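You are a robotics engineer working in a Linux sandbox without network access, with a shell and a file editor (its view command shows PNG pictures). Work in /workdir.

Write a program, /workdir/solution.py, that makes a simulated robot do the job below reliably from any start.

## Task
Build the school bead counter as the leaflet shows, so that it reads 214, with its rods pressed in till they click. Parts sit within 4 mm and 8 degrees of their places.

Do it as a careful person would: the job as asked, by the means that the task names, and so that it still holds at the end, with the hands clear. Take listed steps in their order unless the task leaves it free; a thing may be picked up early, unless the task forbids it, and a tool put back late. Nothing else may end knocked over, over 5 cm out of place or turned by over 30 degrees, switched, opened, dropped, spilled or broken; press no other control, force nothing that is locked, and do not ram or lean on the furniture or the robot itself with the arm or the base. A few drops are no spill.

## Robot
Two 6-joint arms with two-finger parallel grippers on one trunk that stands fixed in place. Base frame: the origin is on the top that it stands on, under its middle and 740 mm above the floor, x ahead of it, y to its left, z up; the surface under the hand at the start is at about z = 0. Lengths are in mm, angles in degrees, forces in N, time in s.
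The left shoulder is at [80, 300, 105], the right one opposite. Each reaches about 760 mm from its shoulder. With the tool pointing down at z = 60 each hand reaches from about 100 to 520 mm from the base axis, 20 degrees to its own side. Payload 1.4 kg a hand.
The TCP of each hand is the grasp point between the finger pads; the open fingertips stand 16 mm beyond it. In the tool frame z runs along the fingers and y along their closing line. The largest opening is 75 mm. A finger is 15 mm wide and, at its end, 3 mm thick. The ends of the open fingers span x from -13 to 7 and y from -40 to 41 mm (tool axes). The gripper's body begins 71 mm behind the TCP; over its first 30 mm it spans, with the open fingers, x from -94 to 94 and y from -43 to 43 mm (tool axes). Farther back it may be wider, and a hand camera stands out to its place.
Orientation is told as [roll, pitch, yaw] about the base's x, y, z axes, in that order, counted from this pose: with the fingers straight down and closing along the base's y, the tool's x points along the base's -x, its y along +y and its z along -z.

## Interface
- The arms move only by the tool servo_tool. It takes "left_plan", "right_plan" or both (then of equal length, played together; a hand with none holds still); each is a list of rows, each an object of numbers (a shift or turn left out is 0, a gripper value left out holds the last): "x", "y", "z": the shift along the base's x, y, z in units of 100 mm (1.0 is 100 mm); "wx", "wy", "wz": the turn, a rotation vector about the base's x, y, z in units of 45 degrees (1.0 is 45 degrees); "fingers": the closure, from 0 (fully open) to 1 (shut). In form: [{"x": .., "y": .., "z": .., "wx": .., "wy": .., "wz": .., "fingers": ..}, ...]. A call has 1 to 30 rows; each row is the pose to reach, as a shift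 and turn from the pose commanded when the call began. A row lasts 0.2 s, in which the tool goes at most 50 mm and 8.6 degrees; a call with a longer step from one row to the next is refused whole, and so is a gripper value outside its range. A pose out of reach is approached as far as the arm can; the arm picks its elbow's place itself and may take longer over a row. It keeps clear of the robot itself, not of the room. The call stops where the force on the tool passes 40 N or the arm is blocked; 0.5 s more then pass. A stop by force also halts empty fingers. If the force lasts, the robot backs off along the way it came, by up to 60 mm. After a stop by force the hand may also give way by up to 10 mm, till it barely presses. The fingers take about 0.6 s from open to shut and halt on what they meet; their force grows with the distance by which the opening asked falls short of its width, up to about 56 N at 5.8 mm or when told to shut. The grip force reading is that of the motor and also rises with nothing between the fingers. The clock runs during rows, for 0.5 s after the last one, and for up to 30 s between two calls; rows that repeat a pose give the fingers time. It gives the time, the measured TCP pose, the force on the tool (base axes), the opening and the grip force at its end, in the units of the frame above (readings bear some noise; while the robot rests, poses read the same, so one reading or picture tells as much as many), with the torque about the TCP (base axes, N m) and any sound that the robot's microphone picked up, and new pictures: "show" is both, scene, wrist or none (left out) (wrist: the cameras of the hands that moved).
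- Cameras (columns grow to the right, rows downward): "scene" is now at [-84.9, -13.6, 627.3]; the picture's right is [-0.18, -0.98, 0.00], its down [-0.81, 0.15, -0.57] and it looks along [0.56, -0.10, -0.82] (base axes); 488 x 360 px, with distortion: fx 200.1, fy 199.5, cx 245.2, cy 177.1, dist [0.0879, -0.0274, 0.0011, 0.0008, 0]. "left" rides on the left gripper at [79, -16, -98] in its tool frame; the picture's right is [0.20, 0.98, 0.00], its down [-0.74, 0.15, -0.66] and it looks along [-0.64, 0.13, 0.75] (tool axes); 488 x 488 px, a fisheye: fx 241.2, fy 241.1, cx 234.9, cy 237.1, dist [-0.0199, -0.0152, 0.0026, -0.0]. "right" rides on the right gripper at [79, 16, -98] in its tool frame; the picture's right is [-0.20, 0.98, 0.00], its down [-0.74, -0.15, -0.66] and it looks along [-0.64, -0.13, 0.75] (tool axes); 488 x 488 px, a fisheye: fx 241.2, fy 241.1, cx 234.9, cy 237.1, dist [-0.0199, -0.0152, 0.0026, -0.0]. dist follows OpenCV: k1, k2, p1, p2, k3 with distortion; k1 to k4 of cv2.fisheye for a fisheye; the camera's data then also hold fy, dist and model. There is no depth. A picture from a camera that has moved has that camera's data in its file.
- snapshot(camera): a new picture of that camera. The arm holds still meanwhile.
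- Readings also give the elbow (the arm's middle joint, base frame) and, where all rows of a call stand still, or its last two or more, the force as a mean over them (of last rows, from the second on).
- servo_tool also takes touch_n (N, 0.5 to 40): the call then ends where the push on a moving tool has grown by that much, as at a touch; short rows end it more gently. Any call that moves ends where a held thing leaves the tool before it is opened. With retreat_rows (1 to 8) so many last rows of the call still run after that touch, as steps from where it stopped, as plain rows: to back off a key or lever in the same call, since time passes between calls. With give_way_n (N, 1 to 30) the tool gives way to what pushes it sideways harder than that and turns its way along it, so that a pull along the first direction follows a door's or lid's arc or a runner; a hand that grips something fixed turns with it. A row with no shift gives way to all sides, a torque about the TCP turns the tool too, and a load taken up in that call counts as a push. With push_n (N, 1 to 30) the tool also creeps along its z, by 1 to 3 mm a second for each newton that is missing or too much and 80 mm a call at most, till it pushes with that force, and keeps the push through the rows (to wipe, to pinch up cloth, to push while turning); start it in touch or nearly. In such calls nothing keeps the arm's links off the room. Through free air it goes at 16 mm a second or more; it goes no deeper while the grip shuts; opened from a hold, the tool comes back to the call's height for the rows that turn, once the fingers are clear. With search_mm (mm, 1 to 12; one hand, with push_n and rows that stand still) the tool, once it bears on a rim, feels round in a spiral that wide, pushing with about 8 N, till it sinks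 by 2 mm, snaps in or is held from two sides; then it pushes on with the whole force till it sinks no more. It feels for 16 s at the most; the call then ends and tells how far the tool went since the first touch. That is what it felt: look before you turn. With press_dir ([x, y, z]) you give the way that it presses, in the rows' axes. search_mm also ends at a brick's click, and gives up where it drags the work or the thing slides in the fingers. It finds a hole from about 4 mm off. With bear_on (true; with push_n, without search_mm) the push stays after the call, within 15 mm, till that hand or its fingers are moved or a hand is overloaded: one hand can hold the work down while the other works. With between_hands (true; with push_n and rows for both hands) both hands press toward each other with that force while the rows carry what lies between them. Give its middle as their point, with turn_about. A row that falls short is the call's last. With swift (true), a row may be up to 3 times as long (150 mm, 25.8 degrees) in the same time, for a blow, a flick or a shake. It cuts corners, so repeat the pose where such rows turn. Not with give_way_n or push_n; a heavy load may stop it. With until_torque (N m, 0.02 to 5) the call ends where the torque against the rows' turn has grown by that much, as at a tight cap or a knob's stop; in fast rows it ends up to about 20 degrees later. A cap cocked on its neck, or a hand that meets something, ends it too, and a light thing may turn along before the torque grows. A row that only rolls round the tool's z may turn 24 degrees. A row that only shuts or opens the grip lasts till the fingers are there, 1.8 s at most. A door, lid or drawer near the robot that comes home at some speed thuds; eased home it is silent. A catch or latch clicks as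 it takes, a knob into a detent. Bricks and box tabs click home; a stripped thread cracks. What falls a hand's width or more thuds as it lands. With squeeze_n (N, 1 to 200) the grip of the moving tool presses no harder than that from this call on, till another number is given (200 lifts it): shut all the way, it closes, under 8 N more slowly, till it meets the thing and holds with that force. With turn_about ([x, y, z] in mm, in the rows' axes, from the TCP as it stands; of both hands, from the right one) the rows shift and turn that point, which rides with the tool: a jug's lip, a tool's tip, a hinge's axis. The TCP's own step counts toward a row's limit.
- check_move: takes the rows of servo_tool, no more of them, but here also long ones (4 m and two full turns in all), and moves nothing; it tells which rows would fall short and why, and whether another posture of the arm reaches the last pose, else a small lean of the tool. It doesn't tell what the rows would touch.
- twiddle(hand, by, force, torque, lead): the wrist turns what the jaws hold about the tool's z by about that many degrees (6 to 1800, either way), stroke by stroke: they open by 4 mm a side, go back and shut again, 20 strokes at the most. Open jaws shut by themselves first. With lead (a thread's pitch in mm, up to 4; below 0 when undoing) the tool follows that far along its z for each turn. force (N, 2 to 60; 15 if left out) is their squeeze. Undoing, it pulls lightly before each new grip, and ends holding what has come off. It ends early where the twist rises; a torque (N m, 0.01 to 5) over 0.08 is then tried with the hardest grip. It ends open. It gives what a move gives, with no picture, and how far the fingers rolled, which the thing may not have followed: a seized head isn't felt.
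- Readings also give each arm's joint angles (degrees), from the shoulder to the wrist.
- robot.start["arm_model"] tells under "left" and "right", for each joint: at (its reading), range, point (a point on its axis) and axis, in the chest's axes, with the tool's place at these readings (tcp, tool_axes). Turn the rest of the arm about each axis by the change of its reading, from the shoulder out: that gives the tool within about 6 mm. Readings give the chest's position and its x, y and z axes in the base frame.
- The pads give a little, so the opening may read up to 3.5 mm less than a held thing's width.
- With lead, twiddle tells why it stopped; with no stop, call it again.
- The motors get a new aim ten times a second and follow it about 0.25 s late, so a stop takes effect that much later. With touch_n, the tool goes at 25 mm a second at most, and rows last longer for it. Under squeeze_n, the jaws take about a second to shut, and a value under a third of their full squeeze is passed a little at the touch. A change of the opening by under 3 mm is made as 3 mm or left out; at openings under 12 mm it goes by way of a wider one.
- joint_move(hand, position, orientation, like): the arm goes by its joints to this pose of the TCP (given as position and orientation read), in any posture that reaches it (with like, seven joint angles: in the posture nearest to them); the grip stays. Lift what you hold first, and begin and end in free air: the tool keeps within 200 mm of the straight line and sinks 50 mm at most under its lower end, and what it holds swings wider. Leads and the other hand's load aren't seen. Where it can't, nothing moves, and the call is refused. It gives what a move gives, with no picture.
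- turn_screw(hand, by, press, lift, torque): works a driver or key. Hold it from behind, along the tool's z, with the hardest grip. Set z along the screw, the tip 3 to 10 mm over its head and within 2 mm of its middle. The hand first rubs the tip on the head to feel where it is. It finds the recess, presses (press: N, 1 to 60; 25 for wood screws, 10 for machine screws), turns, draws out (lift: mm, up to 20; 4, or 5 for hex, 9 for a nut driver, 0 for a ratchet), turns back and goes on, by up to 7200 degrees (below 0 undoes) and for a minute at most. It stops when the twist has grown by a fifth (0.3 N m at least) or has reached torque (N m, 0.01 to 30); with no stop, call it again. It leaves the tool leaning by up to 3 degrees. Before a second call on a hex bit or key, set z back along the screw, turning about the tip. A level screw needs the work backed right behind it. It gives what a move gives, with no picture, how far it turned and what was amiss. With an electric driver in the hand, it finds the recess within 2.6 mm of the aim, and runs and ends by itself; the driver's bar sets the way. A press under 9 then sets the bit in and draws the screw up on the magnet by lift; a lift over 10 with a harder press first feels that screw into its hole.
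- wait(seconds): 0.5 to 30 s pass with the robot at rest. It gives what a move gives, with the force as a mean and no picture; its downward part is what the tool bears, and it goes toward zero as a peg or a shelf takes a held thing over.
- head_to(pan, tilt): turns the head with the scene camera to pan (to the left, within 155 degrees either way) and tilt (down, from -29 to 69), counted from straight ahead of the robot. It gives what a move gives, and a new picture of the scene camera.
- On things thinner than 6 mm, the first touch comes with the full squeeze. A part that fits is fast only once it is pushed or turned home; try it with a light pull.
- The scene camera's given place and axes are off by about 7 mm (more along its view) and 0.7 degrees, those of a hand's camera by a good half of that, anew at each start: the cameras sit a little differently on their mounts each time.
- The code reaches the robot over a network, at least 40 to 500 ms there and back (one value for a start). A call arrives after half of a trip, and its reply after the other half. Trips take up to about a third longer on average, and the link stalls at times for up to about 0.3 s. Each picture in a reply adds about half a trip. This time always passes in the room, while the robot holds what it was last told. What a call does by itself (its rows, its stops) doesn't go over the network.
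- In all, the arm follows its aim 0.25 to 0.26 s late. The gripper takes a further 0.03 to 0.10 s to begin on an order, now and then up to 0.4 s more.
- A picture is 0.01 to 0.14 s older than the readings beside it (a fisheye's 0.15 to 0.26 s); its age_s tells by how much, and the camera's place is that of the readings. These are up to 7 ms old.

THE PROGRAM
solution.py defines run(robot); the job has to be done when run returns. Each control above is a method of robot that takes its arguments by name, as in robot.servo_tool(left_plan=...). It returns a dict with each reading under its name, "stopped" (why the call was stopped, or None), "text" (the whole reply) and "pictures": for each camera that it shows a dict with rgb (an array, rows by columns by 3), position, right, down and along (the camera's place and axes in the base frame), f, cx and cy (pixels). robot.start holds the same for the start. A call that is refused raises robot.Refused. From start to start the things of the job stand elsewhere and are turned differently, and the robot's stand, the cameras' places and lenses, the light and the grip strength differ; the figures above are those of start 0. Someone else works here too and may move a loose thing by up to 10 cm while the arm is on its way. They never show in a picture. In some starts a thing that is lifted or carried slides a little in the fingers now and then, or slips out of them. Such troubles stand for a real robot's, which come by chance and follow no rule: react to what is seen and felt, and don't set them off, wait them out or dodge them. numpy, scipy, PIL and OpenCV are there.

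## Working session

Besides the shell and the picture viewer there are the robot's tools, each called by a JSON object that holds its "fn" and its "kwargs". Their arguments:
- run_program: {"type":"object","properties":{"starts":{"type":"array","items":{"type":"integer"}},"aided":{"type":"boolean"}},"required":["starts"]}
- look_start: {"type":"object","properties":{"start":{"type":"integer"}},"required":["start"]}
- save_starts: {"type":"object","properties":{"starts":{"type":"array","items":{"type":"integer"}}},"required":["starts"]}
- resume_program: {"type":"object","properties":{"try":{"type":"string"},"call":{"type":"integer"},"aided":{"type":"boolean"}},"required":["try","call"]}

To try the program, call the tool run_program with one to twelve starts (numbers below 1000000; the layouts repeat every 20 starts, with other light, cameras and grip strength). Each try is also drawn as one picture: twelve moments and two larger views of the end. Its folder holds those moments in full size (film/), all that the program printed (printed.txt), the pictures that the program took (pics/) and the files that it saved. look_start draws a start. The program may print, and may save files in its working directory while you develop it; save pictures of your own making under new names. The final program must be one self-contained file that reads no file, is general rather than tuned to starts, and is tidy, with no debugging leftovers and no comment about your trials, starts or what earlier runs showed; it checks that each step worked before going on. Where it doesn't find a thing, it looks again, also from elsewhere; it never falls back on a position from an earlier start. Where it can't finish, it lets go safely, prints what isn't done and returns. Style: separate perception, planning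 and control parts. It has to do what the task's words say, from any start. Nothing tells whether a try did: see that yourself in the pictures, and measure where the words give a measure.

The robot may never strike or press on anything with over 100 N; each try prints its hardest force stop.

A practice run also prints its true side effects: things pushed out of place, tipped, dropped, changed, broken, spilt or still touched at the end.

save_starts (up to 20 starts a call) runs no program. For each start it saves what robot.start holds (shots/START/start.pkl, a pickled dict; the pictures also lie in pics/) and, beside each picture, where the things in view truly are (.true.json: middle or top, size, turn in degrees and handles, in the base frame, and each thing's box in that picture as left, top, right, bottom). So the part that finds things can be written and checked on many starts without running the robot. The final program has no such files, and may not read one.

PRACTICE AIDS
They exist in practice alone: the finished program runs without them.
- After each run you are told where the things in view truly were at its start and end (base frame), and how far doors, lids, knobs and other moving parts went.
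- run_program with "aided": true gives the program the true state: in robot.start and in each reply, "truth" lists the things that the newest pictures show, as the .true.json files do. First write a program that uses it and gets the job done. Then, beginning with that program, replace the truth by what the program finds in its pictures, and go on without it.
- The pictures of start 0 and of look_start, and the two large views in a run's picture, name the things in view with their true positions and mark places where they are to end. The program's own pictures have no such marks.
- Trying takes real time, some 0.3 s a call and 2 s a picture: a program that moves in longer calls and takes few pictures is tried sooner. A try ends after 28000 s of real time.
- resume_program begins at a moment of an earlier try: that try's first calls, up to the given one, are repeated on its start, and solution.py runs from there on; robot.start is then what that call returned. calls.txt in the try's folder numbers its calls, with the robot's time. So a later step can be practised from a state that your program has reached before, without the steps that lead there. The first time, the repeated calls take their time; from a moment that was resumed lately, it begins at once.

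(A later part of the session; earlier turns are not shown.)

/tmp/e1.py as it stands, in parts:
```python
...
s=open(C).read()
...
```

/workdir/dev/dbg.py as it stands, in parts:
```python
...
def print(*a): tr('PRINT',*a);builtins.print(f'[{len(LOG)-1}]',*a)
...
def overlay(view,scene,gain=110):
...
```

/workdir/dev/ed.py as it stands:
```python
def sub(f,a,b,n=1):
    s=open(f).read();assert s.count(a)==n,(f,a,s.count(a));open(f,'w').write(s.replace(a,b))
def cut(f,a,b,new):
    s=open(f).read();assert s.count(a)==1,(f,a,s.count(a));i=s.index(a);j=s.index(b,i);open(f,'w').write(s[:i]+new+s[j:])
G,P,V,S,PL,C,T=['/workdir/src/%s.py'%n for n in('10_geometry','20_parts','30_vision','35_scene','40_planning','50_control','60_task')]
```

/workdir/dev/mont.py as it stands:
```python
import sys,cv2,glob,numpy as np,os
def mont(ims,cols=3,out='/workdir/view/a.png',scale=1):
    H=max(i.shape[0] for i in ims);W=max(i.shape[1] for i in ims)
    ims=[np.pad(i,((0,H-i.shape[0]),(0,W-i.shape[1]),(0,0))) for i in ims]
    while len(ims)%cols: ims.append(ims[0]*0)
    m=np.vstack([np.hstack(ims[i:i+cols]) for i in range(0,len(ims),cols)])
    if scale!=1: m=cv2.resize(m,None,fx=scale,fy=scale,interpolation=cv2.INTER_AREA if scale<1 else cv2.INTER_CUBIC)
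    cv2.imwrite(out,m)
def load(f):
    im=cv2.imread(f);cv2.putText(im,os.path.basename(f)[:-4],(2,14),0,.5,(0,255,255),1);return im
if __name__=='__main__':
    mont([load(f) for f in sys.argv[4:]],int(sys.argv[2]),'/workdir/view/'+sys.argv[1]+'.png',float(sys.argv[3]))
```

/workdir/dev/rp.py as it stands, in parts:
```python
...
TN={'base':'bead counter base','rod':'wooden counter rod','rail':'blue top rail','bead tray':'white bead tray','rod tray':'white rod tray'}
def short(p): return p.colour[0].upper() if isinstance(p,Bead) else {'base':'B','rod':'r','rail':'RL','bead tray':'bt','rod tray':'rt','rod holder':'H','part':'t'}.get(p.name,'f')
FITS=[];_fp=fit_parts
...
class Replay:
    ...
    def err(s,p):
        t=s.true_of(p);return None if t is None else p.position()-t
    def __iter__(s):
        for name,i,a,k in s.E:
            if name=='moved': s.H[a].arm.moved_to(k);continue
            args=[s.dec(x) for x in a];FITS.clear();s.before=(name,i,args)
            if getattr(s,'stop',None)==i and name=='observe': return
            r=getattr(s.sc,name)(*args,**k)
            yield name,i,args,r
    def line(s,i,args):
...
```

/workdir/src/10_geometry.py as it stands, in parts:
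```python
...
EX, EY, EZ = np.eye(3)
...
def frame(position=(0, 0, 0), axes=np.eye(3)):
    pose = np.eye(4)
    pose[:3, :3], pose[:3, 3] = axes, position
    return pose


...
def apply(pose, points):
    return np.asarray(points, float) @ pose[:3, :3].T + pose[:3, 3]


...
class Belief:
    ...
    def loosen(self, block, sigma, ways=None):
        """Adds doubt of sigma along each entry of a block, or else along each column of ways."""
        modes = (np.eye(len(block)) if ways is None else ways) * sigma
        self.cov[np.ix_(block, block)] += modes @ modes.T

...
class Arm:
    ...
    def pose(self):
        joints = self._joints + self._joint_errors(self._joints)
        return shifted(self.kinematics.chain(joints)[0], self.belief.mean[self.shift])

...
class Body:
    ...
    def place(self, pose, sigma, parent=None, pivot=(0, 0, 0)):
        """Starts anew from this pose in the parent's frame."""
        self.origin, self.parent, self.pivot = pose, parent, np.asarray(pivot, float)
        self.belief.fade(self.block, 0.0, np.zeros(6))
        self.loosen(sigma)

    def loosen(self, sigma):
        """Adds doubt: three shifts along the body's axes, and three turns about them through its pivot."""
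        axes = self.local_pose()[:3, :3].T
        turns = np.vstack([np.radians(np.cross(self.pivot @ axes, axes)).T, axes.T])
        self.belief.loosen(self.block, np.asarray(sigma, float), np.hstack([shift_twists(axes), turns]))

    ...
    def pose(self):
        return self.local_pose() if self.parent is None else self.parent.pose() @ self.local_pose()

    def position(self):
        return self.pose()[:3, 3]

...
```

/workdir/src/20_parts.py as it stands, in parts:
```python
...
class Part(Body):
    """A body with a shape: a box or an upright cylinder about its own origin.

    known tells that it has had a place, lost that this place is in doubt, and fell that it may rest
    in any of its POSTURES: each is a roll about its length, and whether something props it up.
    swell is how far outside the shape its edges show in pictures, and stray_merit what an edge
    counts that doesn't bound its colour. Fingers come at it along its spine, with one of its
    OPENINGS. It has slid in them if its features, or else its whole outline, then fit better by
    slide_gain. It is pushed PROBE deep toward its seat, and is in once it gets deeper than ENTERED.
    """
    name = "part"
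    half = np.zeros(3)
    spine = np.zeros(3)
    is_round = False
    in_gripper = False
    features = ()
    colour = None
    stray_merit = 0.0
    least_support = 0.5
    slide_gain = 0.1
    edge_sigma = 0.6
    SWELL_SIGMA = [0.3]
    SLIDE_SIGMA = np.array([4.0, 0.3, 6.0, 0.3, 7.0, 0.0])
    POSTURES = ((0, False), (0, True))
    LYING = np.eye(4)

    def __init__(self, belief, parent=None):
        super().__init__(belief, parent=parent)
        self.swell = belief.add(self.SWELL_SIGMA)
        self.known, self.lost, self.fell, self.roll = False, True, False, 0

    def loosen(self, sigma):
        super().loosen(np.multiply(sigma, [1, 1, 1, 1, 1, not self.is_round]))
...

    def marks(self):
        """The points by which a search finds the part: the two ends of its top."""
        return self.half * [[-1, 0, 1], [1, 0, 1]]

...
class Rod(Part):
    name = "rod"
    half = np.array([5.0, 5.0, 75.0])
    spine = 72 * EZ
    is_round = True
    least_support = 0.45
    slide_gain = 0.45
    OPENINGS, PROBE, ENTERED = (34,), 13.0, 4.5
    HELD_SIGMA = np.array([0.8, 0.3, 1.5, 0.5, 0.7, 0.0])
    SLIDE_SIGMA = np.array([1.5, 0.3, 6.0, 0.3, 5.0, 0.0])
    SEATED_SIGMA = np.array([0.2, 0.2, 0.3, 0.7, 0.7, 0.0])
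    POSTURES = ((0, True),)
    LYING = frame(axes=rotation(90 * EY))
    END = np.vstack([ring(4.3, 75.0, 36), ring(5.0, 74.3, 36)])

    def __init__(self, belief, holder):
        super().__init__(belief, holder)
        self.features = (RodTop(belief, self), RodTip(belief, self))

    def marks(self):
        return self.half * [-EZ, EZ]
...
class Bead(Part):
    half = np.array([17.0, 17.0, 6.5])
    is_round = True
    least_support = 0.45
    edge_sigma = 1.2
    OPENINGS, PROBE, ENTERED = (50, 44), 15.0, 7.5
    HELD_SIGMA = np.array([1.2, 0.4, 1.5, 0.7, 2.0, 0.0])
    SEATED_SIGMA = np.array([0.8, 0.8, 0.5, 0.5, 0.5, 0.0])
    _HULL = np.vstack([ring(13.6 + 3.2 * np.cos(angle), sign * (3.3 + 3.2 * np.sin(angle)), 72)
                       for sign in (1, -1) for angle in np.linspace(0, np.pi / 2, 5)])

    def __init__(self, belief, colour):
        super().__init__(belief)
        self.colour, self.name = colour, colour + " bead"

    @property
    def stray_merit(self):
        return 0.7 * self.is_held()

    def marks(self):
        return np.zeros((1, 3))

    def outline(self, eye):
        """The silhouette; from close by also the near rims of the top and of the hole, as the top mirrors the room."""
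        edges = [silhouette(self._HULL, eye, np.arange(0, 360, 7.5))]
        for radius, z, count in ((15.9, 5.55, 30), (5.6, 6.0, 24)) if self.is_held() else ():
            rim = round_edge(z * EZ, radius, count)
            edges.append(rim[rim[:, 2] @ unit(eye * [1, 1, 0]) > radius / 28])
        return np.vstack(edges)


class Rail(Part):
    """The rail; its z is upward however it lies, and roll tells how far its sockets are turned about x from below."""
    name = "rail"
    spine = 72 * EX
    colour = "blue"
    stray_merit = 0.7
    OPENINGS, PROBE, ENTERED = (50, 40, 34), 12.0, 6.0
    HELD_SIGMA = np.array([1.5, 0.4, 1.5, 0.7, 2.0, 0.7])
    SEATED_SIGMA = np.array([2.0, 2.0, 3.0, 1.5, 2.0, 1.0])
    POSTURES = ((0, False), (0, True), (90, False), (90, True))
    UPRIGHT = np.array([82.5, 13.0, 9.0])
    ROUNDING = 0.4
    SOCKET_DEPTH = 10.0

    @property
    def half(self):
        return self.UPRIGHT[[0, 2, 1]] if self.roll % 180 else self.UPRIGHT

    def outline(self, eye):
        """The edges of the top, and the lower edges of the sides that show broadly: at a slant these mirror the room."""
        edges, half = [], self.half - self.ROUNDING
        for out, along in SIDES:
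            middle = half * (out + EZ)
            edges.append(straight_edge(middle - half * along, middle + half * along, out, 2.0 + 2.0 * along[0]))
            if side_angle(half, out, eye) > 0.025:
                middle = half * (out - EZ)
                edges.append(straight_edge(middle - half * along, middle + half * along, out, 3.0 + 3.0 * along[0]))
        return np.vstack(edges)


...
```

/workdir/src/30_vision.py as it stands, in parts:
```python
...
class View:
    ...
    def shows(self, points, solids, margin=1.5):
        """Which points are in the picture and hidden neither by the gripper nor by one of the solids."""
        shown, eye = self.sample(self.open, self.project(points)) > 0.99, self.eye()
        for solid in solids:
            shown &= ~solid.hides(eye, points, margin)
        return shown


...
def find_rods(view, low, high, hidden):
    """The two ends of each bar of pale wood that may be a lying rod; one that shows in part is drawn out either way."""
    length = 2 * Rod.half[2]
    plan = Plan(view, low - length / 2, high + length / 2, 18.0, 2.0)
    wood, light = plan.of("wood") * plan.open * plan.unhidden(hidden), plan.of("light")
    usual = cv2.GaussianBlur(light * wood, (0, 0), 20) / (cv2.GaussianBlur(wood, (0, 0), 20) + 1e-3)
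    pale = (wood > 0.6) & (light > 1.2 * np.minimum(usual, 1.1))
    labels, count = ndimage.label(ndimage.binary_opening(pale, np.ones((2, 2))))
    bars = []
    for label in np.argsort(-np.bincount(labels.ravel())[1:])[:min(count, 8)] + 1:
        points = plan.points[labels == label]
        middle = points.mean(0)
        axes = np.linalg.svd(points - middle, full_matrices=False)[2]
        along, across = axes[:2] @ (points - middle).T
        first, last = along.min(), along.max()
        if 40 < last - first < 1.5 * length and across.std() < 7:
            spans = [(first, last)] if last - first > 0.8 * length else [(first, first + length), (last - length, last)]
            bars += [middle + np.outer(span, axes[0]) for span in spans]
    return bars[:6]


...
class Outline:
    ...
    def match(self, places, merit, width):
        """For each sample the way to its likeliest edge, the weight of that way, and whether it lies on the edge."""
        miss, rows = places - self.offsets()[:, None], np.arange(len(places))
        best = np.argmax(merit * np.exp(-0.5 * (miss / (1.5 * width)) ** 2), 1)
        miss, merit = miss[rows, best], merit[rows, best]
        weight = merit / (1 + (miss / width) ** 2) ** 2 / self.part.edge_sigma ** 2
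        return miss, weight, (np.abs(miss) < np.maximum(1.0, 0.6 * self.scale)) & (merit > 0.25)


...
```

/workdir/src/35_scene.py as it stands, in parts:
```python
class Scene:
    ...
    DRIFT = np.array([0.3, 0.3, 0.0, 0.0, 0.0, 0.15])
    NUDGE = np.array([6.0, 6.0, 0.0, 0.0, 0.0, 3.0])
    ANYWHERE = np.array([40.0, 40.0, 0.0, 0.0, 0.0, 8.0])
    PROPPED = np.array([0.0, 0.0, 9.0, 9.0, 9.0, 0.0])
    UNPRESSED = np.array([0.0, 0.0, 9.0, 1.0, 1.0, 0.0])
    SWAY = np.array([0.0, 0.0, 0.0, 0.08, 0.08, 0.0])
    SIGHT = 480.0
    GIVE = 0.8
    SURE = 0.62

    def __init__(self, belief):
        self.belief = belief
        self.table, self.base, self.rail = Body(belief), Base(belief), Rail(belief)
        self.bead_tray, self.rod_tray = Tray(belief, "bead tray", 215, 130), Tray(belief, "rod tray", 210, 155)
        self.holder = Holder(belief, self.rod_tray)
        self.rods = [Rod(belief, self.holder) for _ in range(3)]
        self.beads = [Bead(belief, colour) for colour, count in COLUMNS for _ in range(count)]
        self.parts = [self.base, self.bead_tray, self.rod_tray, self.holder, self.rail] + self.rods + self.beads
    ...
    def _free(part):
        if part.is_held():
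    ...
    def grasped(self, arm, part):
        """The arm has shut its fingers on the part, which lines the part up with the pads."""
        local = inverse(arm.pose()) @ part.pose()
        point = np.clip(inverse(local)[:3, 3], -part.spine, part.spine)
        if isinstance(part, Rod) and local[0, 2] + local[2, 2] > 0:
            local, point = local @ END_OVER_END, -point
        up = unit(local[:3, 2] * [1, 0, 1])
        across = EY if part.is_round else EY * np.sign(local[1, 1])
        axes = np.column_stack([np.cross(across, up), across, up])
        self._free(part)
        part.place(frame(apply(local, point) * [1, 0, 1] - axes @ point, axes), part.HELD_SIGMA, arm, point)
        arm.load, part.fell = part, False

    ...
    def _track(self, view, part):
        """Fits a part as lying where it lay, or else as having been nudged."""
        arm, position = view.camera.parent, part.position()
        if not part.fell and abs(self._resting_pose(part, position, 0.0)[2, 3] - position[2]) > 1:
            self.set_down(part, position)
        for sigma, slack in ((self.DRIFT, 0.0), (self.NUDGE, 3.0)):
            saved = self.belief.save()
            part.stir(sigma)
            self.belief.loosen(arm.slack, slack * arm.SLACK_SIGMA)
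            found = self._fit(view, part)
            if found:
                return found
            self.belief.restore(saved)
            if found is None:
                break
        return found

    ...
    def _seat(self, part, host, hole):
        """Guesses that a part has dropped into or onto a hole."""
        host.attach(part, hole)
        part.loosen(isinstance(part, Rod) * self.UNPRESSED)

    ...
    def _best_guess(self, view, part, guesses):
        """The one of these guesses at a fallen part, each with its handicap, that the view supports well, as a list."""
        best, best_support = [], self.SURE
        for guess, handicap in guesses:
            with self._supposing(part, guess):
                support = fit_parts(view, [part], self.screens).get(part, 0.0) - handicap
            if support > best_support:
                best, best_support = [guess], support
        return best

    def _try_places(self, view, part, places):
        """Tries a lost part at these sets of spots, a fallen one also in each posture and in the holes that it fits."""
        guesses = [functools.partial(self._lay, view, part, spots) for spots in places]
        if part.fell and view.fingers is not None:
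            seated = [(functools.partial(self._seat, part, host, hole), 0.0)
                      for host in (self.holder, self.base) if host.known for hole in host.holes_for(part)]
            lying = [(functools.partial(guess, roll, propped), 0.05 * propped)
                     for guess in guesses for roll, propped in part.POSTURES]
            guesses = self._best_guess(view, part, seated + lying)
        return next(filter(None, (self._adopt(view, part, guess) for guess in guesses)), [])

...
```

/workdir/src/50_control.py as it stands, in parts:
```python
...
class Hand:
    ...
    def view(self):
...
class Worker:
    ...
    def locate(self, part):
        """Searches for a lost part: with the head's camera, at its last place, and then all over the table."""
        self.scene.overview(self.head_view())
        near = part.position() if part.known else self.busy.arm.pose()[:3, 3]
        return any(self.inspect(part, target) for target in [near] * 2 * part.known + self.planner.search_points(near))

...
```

```bash
cd /workdir/dev; python3 - <<'E'
from ed import *
sub('rp.py',"            r=getattr(s.sc,name)(*args,**k)\n","""            if name=='set_down' and (k.get('lost') or args[2:]==[True]): name,args,k='dropped',args[:1],{}
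            if name=='dropped': s.last=args[0]
            if name=='observe' and getattr(s,'want',0) and getattr(s,'last',0) and s.last.fell and len(args)==1: args=args+[(s.last,)];k={}
            r=getattr(s.sc,name)(*args,**k)
""")
E
cat > y2.py <<'E'
from rp import *
def tf(rp,p):
    T=rp.L[rp.vi[1]][2].get('truth') or [];T=T.get('things',T) if isinstance(T,dict) else T
    t=min([t for t in T if t['name']==TN.get(p.name,p.name)],key=lambda t:np.linalg.norm(t['centre']-p.position()),default=None)
    return t
for run in sys.argv[1:]:
    rp=Replay(run);rp.want=1;ok=0
    for name,i,args,r in rp:
        p=getattr(rp,'last',None)
        if name=='observe' and p is not None and p.fell and p in (args[1] if len(args)>1 else ()):
            t=tf(rp,p);e=p.position()-t['centre'] if t else None
            o=[q for q in (rp.sc.rod_tray,rp.sc.bead_tray) if rp.err(q) is not None and not q.lost]
            if e is not None and o: e[:2]-=rp.err(min(o,key=lambda q:np.linalg.norm(q.position()-p.position())))[:2]
            tilt=np.degrees(np.arccos(p.pose()[2,2]))
            good=not p.lost and t and np.linalg.norm(e)<5 and t['tilt']%180<2 and tilt<1.5 and not p.roll
            ok+=bool(good)
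            if not good: print(run[4:],i,short(p),'lost' if p.lost else '',type(p.parent).__name__[:4],'e',e,'tilt %.0f'%tilt,p.roll,t and t['tilt'],'|',' '.join(f for f in FITS if f.startswith(short(p)) and '/' not in f))
    print(run,'ok',ok)
E
(python3 y2.py 016_start0 016_start1 016_start2 016_start4 > /tmp/a1 2>&1 &  python3 y2.py 016_start5 016_start7 016_start8 016_start10 015_start36 >/tmp/a2 2>&1; wait); cat /tmp/a1 /tmp/a2 | cut -c1-200; python3 -c "
import pickle;L=pickle.load(open('../runs/015_start49/log.pkl','rb'));print([list(r) for n,k,r in L if n=='snapshot'][0],[list(r) for n,k,r in L if n=='check_move'][0])"
```

```text
start0 98 r  None e [123.5 104.8 -66.3] tilt 91 0 0 | r!22 r!20 r!23 r!26 r47 r92 r82 r92
start0 100 r  None e [135.3 108.  -76.7] tilt 96 0 0 | r57
start0 113 r  Hold e [ 0.6 -1.  -5.1] tilt 1 0 0 | r89 r!35 r95 r!36 r!37 r75 r98 r47 r!35 r95
016_start0 ok 9
start1 99 r  Hold e [ 0.6  0.1 -5.7] tilt 1 0 0 | 
016_start1 ok 11
start2 91 r  None e [118.8  87.5 -60.5] tilt 89 0 0 | r79 r!40 r!32 r79 r79 r86 r60 r86
start2 93 r  None e [114.3  87.1 -55.4] tilt 86 0 0 | r86
016_start2 ok 10
start4 50 G  None e [  3.    8.6 -10.4] tilt 13 0 180 | G99 G99 G62 G94 G94
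start4 52 G  None e [ 2.5  7.2 -7.9] tilt 13 0 180 | G67 G99 G98
016_start4 ok 10
start5 26 r  Hold e [ 1.8 -0.7 -7.9] tilt 1 0 0 | r98 r61 r53 r51 r50 r!40 r!40 r75 r56 r98
start5 28 r  Hold e [ 0.1 -0.8 -5.4] tilt 0 0 0 | 
start5 46 G  None e [ 7.9 -1.1 -6.5] tilt 15 0 0 | G99 G99 G99 G71 G99 G99
start5 48 G  None e [ 3.6 -0.8  1. ] tilt 19 0 0 | G85 G99 G98 G99
start5 115 r  None e [ 1.5 -0.1 -6. ] tilt 76 0 99 | r!29 r55 r!43 r!43 r!28 r!19 r77 r77
start5 117 r  None e [ 2.  -0.9 -1.9] tilt 82 0 99 | r79
016_start5 ok 6
start7 29 r lost None e [  0.7   1.5 -72. ] tilt 90 0 0 | r62 r!45 r56 r45 r46
start7 53 G  None e [  4.7  12.8 -11.7] tilt 15 0 0 | G91 G99 G74 G94 G94
start7 55 G  None e [ 3.3  9.5 -6.9] tilt 16 0 0 | G80 G88 G98 G81
start7 123 r  None e [  7.   -0.7 -13.5] tilt 75 0 102 | r50 r47 r55 r89 r89
start7 125 r  None e [3.1 0.2 0.1] tilt 84 0 102 | r76
016_start7 ok 7
start8 49 G  None e [ 3.9  8.6 -8.9] tilt 14 0 0 | G99 G99 G96 G81 G99 G99
start8 51 G  None e [1.6 3.1 1.4] tilt 19 0 0 | G67 G99 G99 G92
start8 98 r  None e [ 18.1  -2.6 -12.1] tilt 108 0 85 | r!18 r!38 r!30 r94 r50 r!35 r46 r94
start8 101 r  None e [ 17.7  -3.  -13.1] tilt 107 0 85 | r61
016_start8 ok 8
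start10 45 G  None e [  5.4   9.3 -10.6] tilt 12 0 0 | G99 G88 G62 G98 G98
start10 47 G  None e [2.7 2.7 0.4] tilt 17 0 0 | G69
start10 64 R  None e [ 0.2  5.  -5.6] tilt 12 0 0 | R99 R71 R83 R83
start10 66 R  None e [0.  2.1 1.2] tilt 17 0 0 | R57 R93
start10 112 r  Hold e [ 1.8 -1.5 -5.3] tilt 1 0 0 | r84 r47 r!43 r!42 r84
start10 114 r  Hold e [ 1.8 -1.4 -5.5] tilt 1 0 0 | 
016_start10 ok 6
start36 403 RL  None e [ 0.3 -5.1 -5. ] tilt 0 90 90 | RL76 RL80 RL91 RL95 RL!37 RL!38 RL!36 RL!35 RL!33 RL!35 RL!35 RL!35 RL91
start36 408 RL  None e [ 3.   2.1 -5. ] tilt 0 90 90 | RL!30 RL93
015_start36 ok 0
['stopped', 'text', 'taken', 'truth', 'pictures'] ['stopped', 'text', 'every row is in reach', 'truth', 'pictures']
```

```bash
cd /workdir/dev; cat > y3.py <<'E'
from rp import *
fs=[]
for a in sys.argv[1:]:
    run,cs=a.split(':');cs=list(map(int,cs.split(',')));rp=Replay(run);rp.want=1
    for name,i,args,r in rp:
        if name=='observe' and i in cs:
            f=f'/tmp/r{len(fs)}_{i}.jpg';fs.append(f);cv2.imwrite(f,overlay(rp.view,[rp.last],rp.sc.screens,2)[:600,100:876])
        if i>=max(cs) and name=='observe': break
os.system('cd /workdir; python3 dev/mont.py a 3 0.65 '+' '.join(fs))
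E
python3 y3.py 016_start0:98 016_start8:98,101
```

```text
(no output)
```

View /workdir/view/a.png

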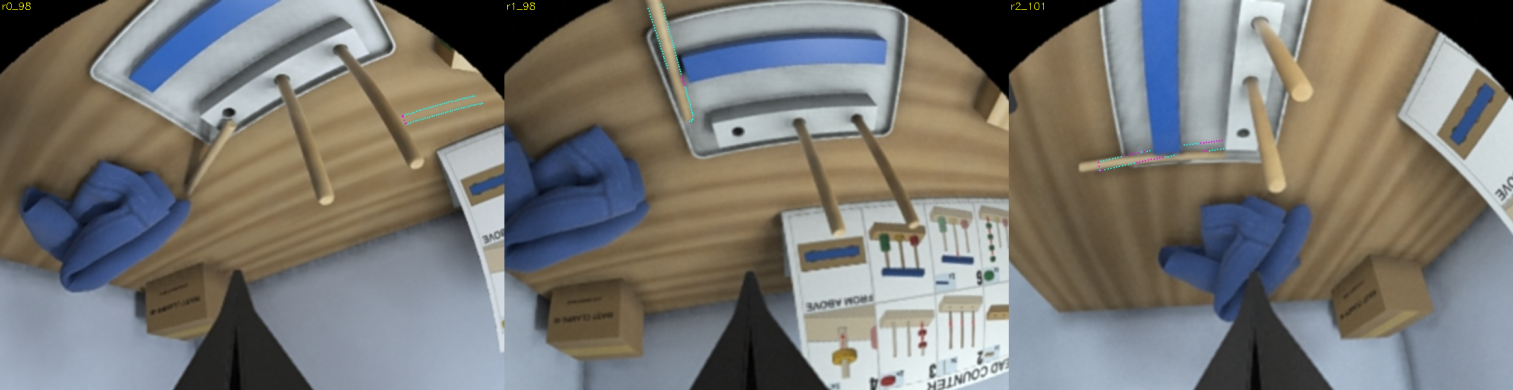

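```bash
cd /workdir; cat > /tmp/e2.py <<'E'
import sys; sys.path.insert(0,'dev'); from ed import *
sub(P,"each is a roll about its length, and whether something props it up.","a roll about its length, whether something props it up, and a handicap.")
sub(P,"    POSTURES = ((0, False), (0, True))\n","")
sub(P,"    least_support = 0.5\n","    least_support = 0.5\n    least_merit = 0.25\n")
sub(P,"    POSTURES = ((0, True),)\n","    POSTURES = ((0, True, 0.1),)\n")
sub(P,"    POSTURES = ((0, False), (0, True), (90, False), (90, True))\n","    POSTURES = ((0, False, 0.1), (0, True, 0.13), (90, False, 0.1), (90, True, 0.13))\n")
sub(P,"    SEATED_SIGMA = np.array([0.8, 0.8, 0.5, 0.5, 0.5, 0.0])\n","    SEATED_SIGMA = np.array([0.8, 0.8, 0.5, 0.5, 0.5, 0.0])\n    POSTURES = ((0, False, 0.0), (0, True, 0.4))\n")
sub(P,'''    least_support = 0.45
    slide_gain = 0.45
''','''    slide_gain = 0.45
''')
sub(P,'''    def marks(self):
        return self.half * [-EZ, EZ]
''','''    @property
    def least_support(self):
        return 0.45 if self.parent else 0.55

    @property
    def least_merit(self):
        """A rod that lies about needs sharp edges, or the grain of the table would pass for one."""
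        return 0.25 if self.parent else 0.55

    def marks(self):
        return self.half * [-EZ, EZ]
''')
sub(V,"& (merit > 0.25)","& (merit > self.part.least_merit)")
sub(V,"    return bars[:6]","    return [ends for ends in bars if view.shows(between_ends(ends), ()).all()][:6]")
sub(V,"between_ends(ends)","1.1 * ends - 0.1 * ends[::-1]")
sub(S,"    SURE = 0.62\n","")
sub(S,"best, best_support = [], self.SURE","best, best_support = [], part.least_support")
sub(S,"""[(functools.partial(self._seat, part, host, hole), 0.0)""","""[(functools.partial(self._seat, part, host, hole), 0.15)""")
sub(S,"""            lying = [(functools.partial(guess, roll, propped), 0.05 * propped)
                     for guess in guesses for roll, propped in part.POSTURES]""","""            lying = [(functools.partial(guess, roll, propped), handicap)
                     for guess in guesses for roll, propped, handicap in part.POSTURES]""")
sub(S,"        part.loosen(isinstance(part, Rod) * self.UNPRESSED)","        if isinstance(part, Rod) and host is self.base:\n            part.loosen(self.UNPRESSED)")
sub(S,"for sigma, slack in ((self.DRIFT, 0.0), (self.NUDGE, 3.0)):","for sigma, slack in ((self.DRIFT, 0.0), (self.NUDGE + part.fell * self.PROPPED / 2, 3.0)):")
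sub(S,"""        self._free(part)
        part.place(frame(apply(local, point) * [1, 0, 1] - axes @ point, axes), part.HELD_SIGMA, arm, point)
""","""        sigma = part.HELD_SIGMA + part.fell * np.array([0.0, 0.0, 0.0, 0.0, 1.5, 0.0])
        self._free(part)
        part.place(frame(apply(local, point) * [1, 0, 1] - axes @ point, axes), sigma, arm, point)
""")
sub(C,"[near] * 2 * part.known +","[near, near - 90 * EX] * part.known +")
E
python3 /tmp/e2.py; cd dev; (python3 y2.py 016_start0 016_start1 016_start2 016_start4 > /tmp/a1 2>&1 &  python3 y2.py 016_start5 016_start7 016_start8 016_start10 015_start36 >/tmp/a2 2>&1; wait); cat /tmp/a1 /tmp/a2 | cut -c1-200
```

```text
start0 98 r  None e [ -1.1  26.6 -17.7] tilt 86 0 104 | r!24 r!3 r!16 r77 r96 r!53 r!16 r96
start0 100 r  None e [-21.4  36.6  11.2] tilt 98 0 104 | r69
016_start0 ok 10
016_start1 ok 12
start2 75 RL  None e [-7.8  1.1 16.4] tilt 27 90 0 | RL96 RL96 RL!49 RL99 RL!29 RL!44 RL!33 RL!28 RL!31 RL!32 RL!27 RL!33 RL99
start2 77 RL  None e [-10.8   3.8  20.1] tilt 26 90 0 | RL!30 RL91
016_start2 ok 10
016_start4 ok 12
start5 115 r lost None e [ 72.9 -12.1 -17. ] tilt 90 0 99 | r!30 r55 r!45 r!42 r!0 r!0
start5 117 r  None e [ 1.  -2.1 -4.9] tilt 77 0 99 | r!36 r80 r!4 r80
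016_start5 ok 10
start7 123 r  None e [  7.2  -0.8 -13.5] tilt 75 0 102 | r50 r54 r54 r77 r77
start7 125 r  None e [3.2 0.4 1.3] tilt 85 0 102 | r78
016_start7 ok 10
start8 98 r lost None e [  0.5 -54.6 -72. ] tilt 90 0 0 | r!21 r!4 r!5 r!25 r!1 r!16 r!13
start8 101 r  None e [-2.4  4.1  7.7] tilt 85 0 85 | r!34 r89 r!6 r89
016_start8 ok 10
016_start10 ok 12
start36 403 RL  None e [-1.3 -7.6  3. ] tilt 13 90 90 | RL76 RL80 RL91 RL95 RL!37 RL!38 RL!36 RL!35 RL!33 RL!35 RL!35 RL!35 RL95
start36 408 RL  None e [ 0.8 -2.1  0.7] tilt 4 90 90 | RL!49 RL99
015_start36 ok 0
```

```bash
cd /workdir; wc -l src/*.py; cat dev/mk.sh; cat src/20_parts.py
```

```text
   335 src/10_geometry.py
   404 src/20_parts.py
   465 src/30_vision.py
   339 src/35_scene.py
   441 src/40_planning.py
   415 src/50_control.py
   153 src/60_task.py
  2552 total
#!/bin/bash
cd /workdir; if [ "$1" = final ]; then cat src/*.py > solution.py; else cat src/*.py dev/dbg.py > solution.py; fi; python3 -m py_compile solution.py; wc -l solution.py


SIDES = ((EX, EY), (-EX, EY), (EY, EX), (-EY, EX))


def straight_edge(start, end, outward, spacing, trim=2.0):
    """Outline samples along a straight edge: rows of point, tangent and outward direction."""
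    start, end = np.asarray(start, float), np.asarray(end, float)
    along = unit(end - start)
    count = max(2, int(np.linalg.norm(end - start) / spacing))
    points = np.linspace(start + trim * along, end - trim * along, count)
    return np.stack(np.broadcast_arrays(points, along, np.asarray(outward, float)), axis=1)


def round_edge(centre, radius, count):
    """Outline samples round a level circle."""
    outward = ring(1, 0, count)
    return np.stack([centre + radius * outward, np.cross(EZ, outward), outward], axis=1)


def silhouette(cloud, eye, angles, first=EZ):
    """Outline samples of a convex cloud of points, at these angles from the direction first."""
    sight = unit(cloud.mean(0) - eye)
    across = unit(np.cross(sight, first + 1e-6))
    outward = np.outer(np.cos(np.radians(angles)), np.cross(across, sight)) + np.outer(np.sin(np.radians(angles)), across)
    rays = (cloud - eye) / ((cloud - eye) @ sight)[:, None]
    return np.stack([cloud[np.argmax(rays @ outward.T, axis=0)], np.cross(sight, outward), outward], axis=1)


def side_angle(half, out, eye):
    """The angle (rad) under which the height of a box's side shows from eye; below 0 where it faces away."""
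    sight = eye - half * (out + EZ)
    return 2 * half[2] * (sight @ out) / (sight @ sight)


def top_edges(half, eye, spacing):
    """Outline samples of a box's top, without the edges whose side is seen as a mere sliver."""
    return [straight_edge(half * (out + EZ - along), half * (out + EZ + along), out, spacing)
            for out, along in SIDES if not -0.003 < side_angle(half, out, eye) < 0.014]


class Solid:
    """A box or cylinder at a fixed pose, for tests of clearance and of sight."""

    def __init__(self, pose, half, is_round=False):
        self.pose, self.half, self.is_round = pose, np.asarray(half, float), is_round
        self._inverse = inverse(pose)

    def distance(self, points):
        local = np.abs(apply(self._inverse, points))
        if self.is_round:
            beyond = np.stack([np.hypot(local[..., 0], local[..., 1]), local[..., 2]], -1) - self.half[1:]
        else:
            beyond = local - self.half
        return np.linalg.norm(np.maximum(beyond, 0), axis=-1) + np.minimum(beyond.max(-1), 0)

    def hides(self, eye, points, margin):
        """Which points lie behind or in this solid, widened sideways by margin, as seen from eye."""
        eye, points = apply(self._inverse, eye), apply(self._inverse, points)
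        half, rays = self.half + margin * np.array([1, 1, 0.3]), points - eye + 1e-9
        near, far = (-half - eye) / rays, (half - eye) / rays
        enter, leave = np.minimum(near, far).max(-1), np.maximum(near, far).min(-1)
        if self.is_round:
            square = np.sum(rays[..., :2] ** 2, -1)
            nearest = -(rays[..., :2] @ eye[:2]) / square
            chord = np.sqrt(np.maximum(nearest ** 2 + (half[0] ** 2 - eye[:2] @ eye[:2]) / square, 0))
            enter, leave = np.maximum(enter, nearest - chord), np.minimum(leave, nearest + chord)
        return (enter < leave) & (enter < 1) & (leave > 0)


class Part(Body):
    """A body with a shape: a box or an upright cylinder about its own origin.

    known tells that it has had a place, lost that this place is in doubt, and fell that it may rest
    in any of its POSTURES: a roll about its length, whether something props it up, and a handicap.
    swell is how far outside the shape its edges show in pictures, and stray_merit what an edge
    counts that doesn't bound its colour. Fingers come at it along its spine, with one of its
    OPENINGS. It has slid in them if its features, or else its whole outline, then fit better by
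    slide_gain. It is pushed PROBE deep toward its seat, and is in once it gets deeper than ENTERED.
    """
    name = "part"
    half = np.zeros(3)
    spine = np.zeros(3)
    is_round = False
    in_gripper = False
    features = ()
    colour = None
    stray_merit = 0.0
    least_support = 0.5
    least_merit = 0.25
    slide_gain = 0.1
    edge_sigma = 0.6
    SWELL_SIGMA = [0.3]
    SLIDE_SIGMA = np.array([4.0, 0.3, 6.0, 0.3, 7.0, 0.0])
    LYING = np.eye(4)

    def __init__(self, belief, parent=None):
        super().__init__(belief, parent=parent)
        self.swell = belief.add(self.SWELL_SIGMA)
        self.known, self.lost, self.fell, self.roll = False, True, False, 0

    def loosen(self, sigma):
        super().loosen(np.multiply(sigma, [1, 1, 1, 1, 1, not self.is_round]))

    def stir(self, sigma):
        """Adds doubt about a loose part: shifts along and turns about the axes of the base frame."""
        ways, axis = np.eye(6), self.pose()[:3, 2]
        ways[3:, 3:] -= self.is_round * np.outer(axis, axis)
        self.belief.loosen(self.block, sigma, ways)

    def is_held(self):
        return isinstance(self.parent, Arm)

    def root(self):
        """The part that this one stands in or on, or else this part itself."""
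        return self.parent.root() if isinstance(self.parent, Part) else self

    def outline(self, eye):
        """Samples of the edges that show from eye, in the part's own frame."""
        raise NotImplementedError

    def marks(self):
        """The points by which a search finds the part: the two ends of its top."""
        return self.half * [[-1, 0, 1], [1, 0, 1]]

    def solids(self):
        return [Solid(self.pose(), self.half, self.is_round)]

    def covers(self, point, margin=0.0):
        """Whether the point lies under or over the part."""
        return bool(np.all(np.abs(apply(inverse(self.pose()), point))[:2] < self.half[:2] + margin))

    def heading(self):
        return bearing(self.pose()[:3, 0])

    def underside(self):
        return apply(self.pose(), -self.half[2] * EZ)


COLUMNS = (("red", 2), ("yellow", 1), ("green", 4))


class Base(Part):
    """The wooden base with its three holes, which are counted along its x.

    sense is positive once its labels have shown that x runs from the hundreds to the units.
    """
    name = "base"
    half = np.array([100.0, 40.0, 15.0])
    least_support = 0.68
    PITCH = 60.0
    HOLE_DEPTH = 20.0

    def __init__(self, belief):
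        super().__init__(belief)
        self.rods = [None, None, None]
        self.stacks = [[], [], []]
        self.sense = 0.0

    def mouth(self, hole):
        """The middle of a hole's mouth in the base's frame."""
        return np.array([(hole - 1) * self.PITCH, 0.0, self.half[2]])

    def hole_of(self, column):
        return column if self.sense > 0 else 2 - column

    def holes_for(self, part):
        """The holes in or over which a loose part could sit."""
        if isinstance(part, Bead):
            return [self.hole_of(column) for column, (colour, _) in enumerate(COLUMNS) if colour == part.colour and all(self.rods)]
        if isinstance(part, Rod):
            return [hole for hole in range(3) if self.rods[hole] is None]
        return [1] * all(self.rods)

    def place_for(self, part, hole=1):
        """Where the middle of a further rod, bead or rail belongs, in the base's frame."""
        if isinstance(part, Bead):
            return self.mouth(hole) + (2 * len(self.stacks[hole]) + 1) * part.half[2] * EZ
        foot = self.mouth(hole) - self.HOLE_DEPTH * EZ
        return foot + (part.half[2] if isinstance(part, Rod) else 2 * Rod.half[2] + part.half[2] - part.SOCKET_DEPTH) * EZ

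    def attach(self, part, hole):
        part.lost, part.roll = False, 0
        part.place(frame(self.place_for(part, hole)), part.SEATED_SIGMA, self, -part.half[2] * EZ)
        if isinstance(part, Bead):
            self.stacks[hole].append(part)
        elif isinstance(part, Rod):
            self.rods[hole] = part

    def detach(self, part):
        self.rods = [None if rod is part else rod for rod in self.rods]
        self.stacks = [[bead for bead in stack if bead is not part] for stack in self.stacks]

    def outline(self, eye):
        holes = [round_edge(self.mouth(i) - 1.4 * EZ, 5.4, 12) for i in range(3) if self.rods[i] is None]
        return np.vstack(top_edges(self.half, eye, 5.0) + holes)


class RodTop(Part):
    """The far rim of the upper end of a rod that is held from above: it shows against the dark between the fingers."""
    in_gripper = True
    colour = "dark"
    SWELL_SIGMA = [0.2]

    def outline(self, eye):
        rim = round_edge(Rod.half[2] * EZ, 4.3, 96)
        hold = self.parent.local_pose()
        aside = rim[:, 0] * [1, 1, 0] @ hold[1, :3] * np.sign(apply(hold, eye)[1])
        rim = rim[(rim[:, 2] @ eye < 0) & (aside > 0) & (aside < 3.3) & (hold[2, 2] < -0.8)]
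        rim[:, 2] = EZ
        return rim


class RodTip(Part):
    """The lower end of a held rod."""
    SWELL_SIGMA = [0.2]

    def outline(self, eye):
        return silhouette(-Rod.END, eye, np.linspace(-42, 42, 13), -EZ)


class Rod(Part):
    name = "rod"
    half = np.array([5.0, 5.0, 75.0])
    spine = 72 * EZ
    is_round = True
    slide_gain = 0.45
    OPENINGS, PROBE, ENTERED = (34,), 13.0, 4.5
    HELD_SIGMA = np.array([0.8, 0.3, 1.5, 0.5, 0.7, 0.0])
    SLIDE_SIGMA = np.array([1.5, 0.3, 6.0, 0.3, 5.0, 0.0])
    SEATED_SIGMA = np.array([0.2, 0.2, 0.3, 0.7, 0.7, 0.0])
    POSTURES = ((0, True, 0.1),)
    LYING = frame(axes=rotation(90 * EY))
    END = np.vstack([ring(4.3, 75.0, 36), ring(5.0, 74.3, 36)])

    def __init__(self, belief, holder):
        super().__init__(belief, holder)
        self.features = (RodTop(belief, self), RodTip(belief, self))

    @property
    def least_support(self):
        return 0.45 if self.parent else 0.55

    @property
    def least_merit(self):
        """A rod that lies about needs sharp edges, or the grain of the table would pass for one."""
        return 0.25 if self.parent else 0.55

    def marks(self):
        return self.half * [-EZ, EZ]

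    def outline(self, eye):
        facing = unit(eye * [1, 1, 0])
        sine = min(0.9, self.half[0] / np.hypot(*eye[:2]))
        edges = []
        for sign in (1, -1):
            out = facing * sine + sign * np.cross(EZ, facing) * np.sqrt(1 - sine ** 2)
            edges.append(straight_edge(5 * out - 74 * EZ, 5 * out + 74 * EZ, out, 3.0))
            edges.append(silhouette(sign * self.END, eye, np.linspace(-45, 45, 7), sign * EZ))
        return np.vstack(edges)


class Bead(Part):
    half = np.array([17.0, 17.0, 6.5])
    is_round = True
    least_support = 0.45
    edge_sigma = 1.2
    OPENINGS, PROBE, ENTERED = (50, 44), 15.0, 7.5
    HELD_SIGMA = np.array([1.2, 0.4, 1.5, 0.7, 2.0, 0.0])
    SEATED_SIGMA = np.array([0.8, 0.8, 0.5, 0.5, 0.5, 0.0])
    POSTURES = ((0, False, 0.0), (0, True, 0.4))
    _HULL = np.vstack([ring(13.6 + 3.2 * np.cos(angle), sign * (3.3 + 3.2 * np.sin(angle)), 72)
                       for sign in (1, -1) for angle in np.linspace(0, np.pi / 2, 5)])

    def __init__(self, belief, colour):
        super().__init__(belief)
        self.colour, self.name = colour, colour + " bead"

    @property
    def stray_merit(self):
        return 0.7 * self.is_held()

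    def marks(self):
        return np.zeros((1, 3))

    def outline(self, eye):
        """The silhouette; from close by also the near rims of the top and of the hole, as the top mirrors the room."""
        edges = [silhouette(self._HULL, eye, np.arange(0, 360, 7.5))]
        for radius, z, count in ((15.9, 5.55, 30), (5.6, 6.0, 24)) if self.is_held() else ():
            rim = round_edge(z * EZ, radius, count)
            edges.append(rim[rim[:, 2] @ unit(eye * [1, 1, 0]) > radius / 28])
        return np.vstack(edges)


class Rail(Part):
    """The rail; its z is upward however it lies, and roll tells how far its sockets are turned about x from below."""
    name = "rail"
    spine = 72 * EX
    colour = "blue"
    stray_merit = 0.7
    OPENINGS, PROBE, ENTERED = (50, 40, 34), 12.0, 6.0
    HELD_SIGMA = np.array([1.5, 0.4, 1.5, 0.7, 2.0, 0.7])
    SEATED_SIGMA = np.array([2.0, 2.0, 3.0, 1.5, 2.0, 1.0])
    POSTURES = ((0, False, 0.1), (0, True, 0.13), (90, False, 0.1), (90, True, 0.13))
    UPRIGHT = np.array([82.5, 13.0, 9.0])
    ROUNDING = 0.4
    SOCKET_DEPTH = 10.0

    @property
    def half(self):
        return self.UPRIGHT[[0, 2, 1]] if self.roll % 180 else self.UPRIGHT

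    def outline(self, eye):
        """The edges of the top, and the lower edges of the sides that show broadly: at a slant these mirror the room."""
        edges, half = [], self.half - self.ROUNDING
        for out, along in SIDES:
            middle = half * (out + EZ)
            edges.append(straight_edge(middle - half * along, middle + half * along, out, 2.0 + 2.0 * along[0]))
            if side_angle(half, out, eye) > 0.025:
                middle = half * (out - EZ)
                edges.append(straight_edge(middle - half * along, middle + half * along, out, 3.0 + 3.0 * along[0]))
        return np.vstack(edges)


class Tray(Part):
    """A white tray with a low rim."""
    colour = "white"
    least_support = 0.6
    FLOOR = 4.0

    def __init__(self, belief, name, length, width):
        super().__init__(belief)
        self.name, self.half = name, np.array([length, width, 13.0]) / 2

    def outline(self, eye):
        edges = []
        for out, along in SIDES:
            middle = self.half * (out + EZ)
            if (eye - middle) @ out < 0.2 * eye[2]:
                edges.append(straight_edge(middle - self.half * along, middle + self.half * along, out, 8.0, 14.0))
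        return np.vstack(edges)

    def solids(self):
        return [Solid(self.pose() @ frame((self.half - 2.0) * out), self.half * (1 - np.abs(out)) + 2.0 * np.abs(out))
                for out in (EX, -EX, EY, -EY)]


class Holder(Part):
    """The block in the rod tray in which the rods stand."""
    name = "rod holder"
    half = np.array([75.0, 15.0, 13.0])
    least_support = 0.4
    OFF_MIDDLE = 40.0
    PITCH = 55.0
    HOLE_DEPTH = 24.0

    def __init__(self, belief, tray):
        super().__init__(belief, tray)
        self.rods = [None, None, None]

    def mouth(self, hole):
        return np.array([(hole - 1) * self.PITCH, 0.0, self.half[2]])

    def holes_for(self, part):
        return [hole for hole in range(3) if self.rods[hole] is None and isinstance(part, Rod)]

    def attach(self, rod, hole):
        rod.place(frame(self.mouth(hole) + (rod.half[2] - self.HOLE_DEPTH) * EZ), [0.4, 0.4, 0.3, 0.8, 0.8, 0.0], self, -rod.half * EZ)
        self.rods[hole] = rod

    def detach(self, part):
        self.rods = [None if rod is part else rod for rod in self.rods]

    def outline(self, eye):
        return np.vstack(top_edges(self.half, eye, 5.0))


class Fingers(Part):
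    """The two fingers of a hand, which show where its camera sits relative to them."""
    in_gripper = True
    colour = "dark"
    FRONT = np.array([[5.0, 3.2, 16.0], [5.1, 7.9, -11.0], [5.2, 21.9, -45.0]])
    BACK = np.array([[-6.9, 0.1, 16.0], [-41.3, 1.9, -22.0]])
    SWELL_SIGMA = [0.05]

    def _both(self, points):
        return [(points + EY * self.parent.opening / 2) * [1, sign, 1] for sign in (1, -1)]

    def outline(self, eye):
        edges = []
        for front, back in zip(self._both(self.FRONT), self._both(self.BACK)):
            out = EY * np.sign(front[0, 1])
            edges += [straight_edge(a, b, out, 2.0) for a, b in zip(front, front[1:])]
            edges.append(straight_edge(back[0], back[1], -out, 2.5, 4.0))
            edges.append(straight_edge(front[0] * [1, 0, 1] + back[0] * EY, front[0], EZ, 0.7, 0.6))
        return np.vstack(edges)

    def hulls(self):
        """Convex clouds of points that together cover the gripper, in the tool's frame."""
        levels = [np.array([[x, y, z] for x in (back, 5.5) for y in (0.0, thick)])
                  for z, back, thick in ((16.3, -7.3, 3.3), (-11.0, -32.0, 8.0), (-53.0, -72.0, 25.0), (-66.0, -88.0, 25.0))]
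        pieces = [piece for a, b in zip(levels, levels[1:]) for piece in self._both(np.vstack([a, b]))]
        rack = np.array(list(itertools.product((-92.0, 7.0), (-42.0, 42.0), (-63.0, -92.0))))
        return pieces + [rack, np.array(list(itertools.product((-70.0, -15.0), (-30.0, 30.0), (-85.0, -170.0))))]
```

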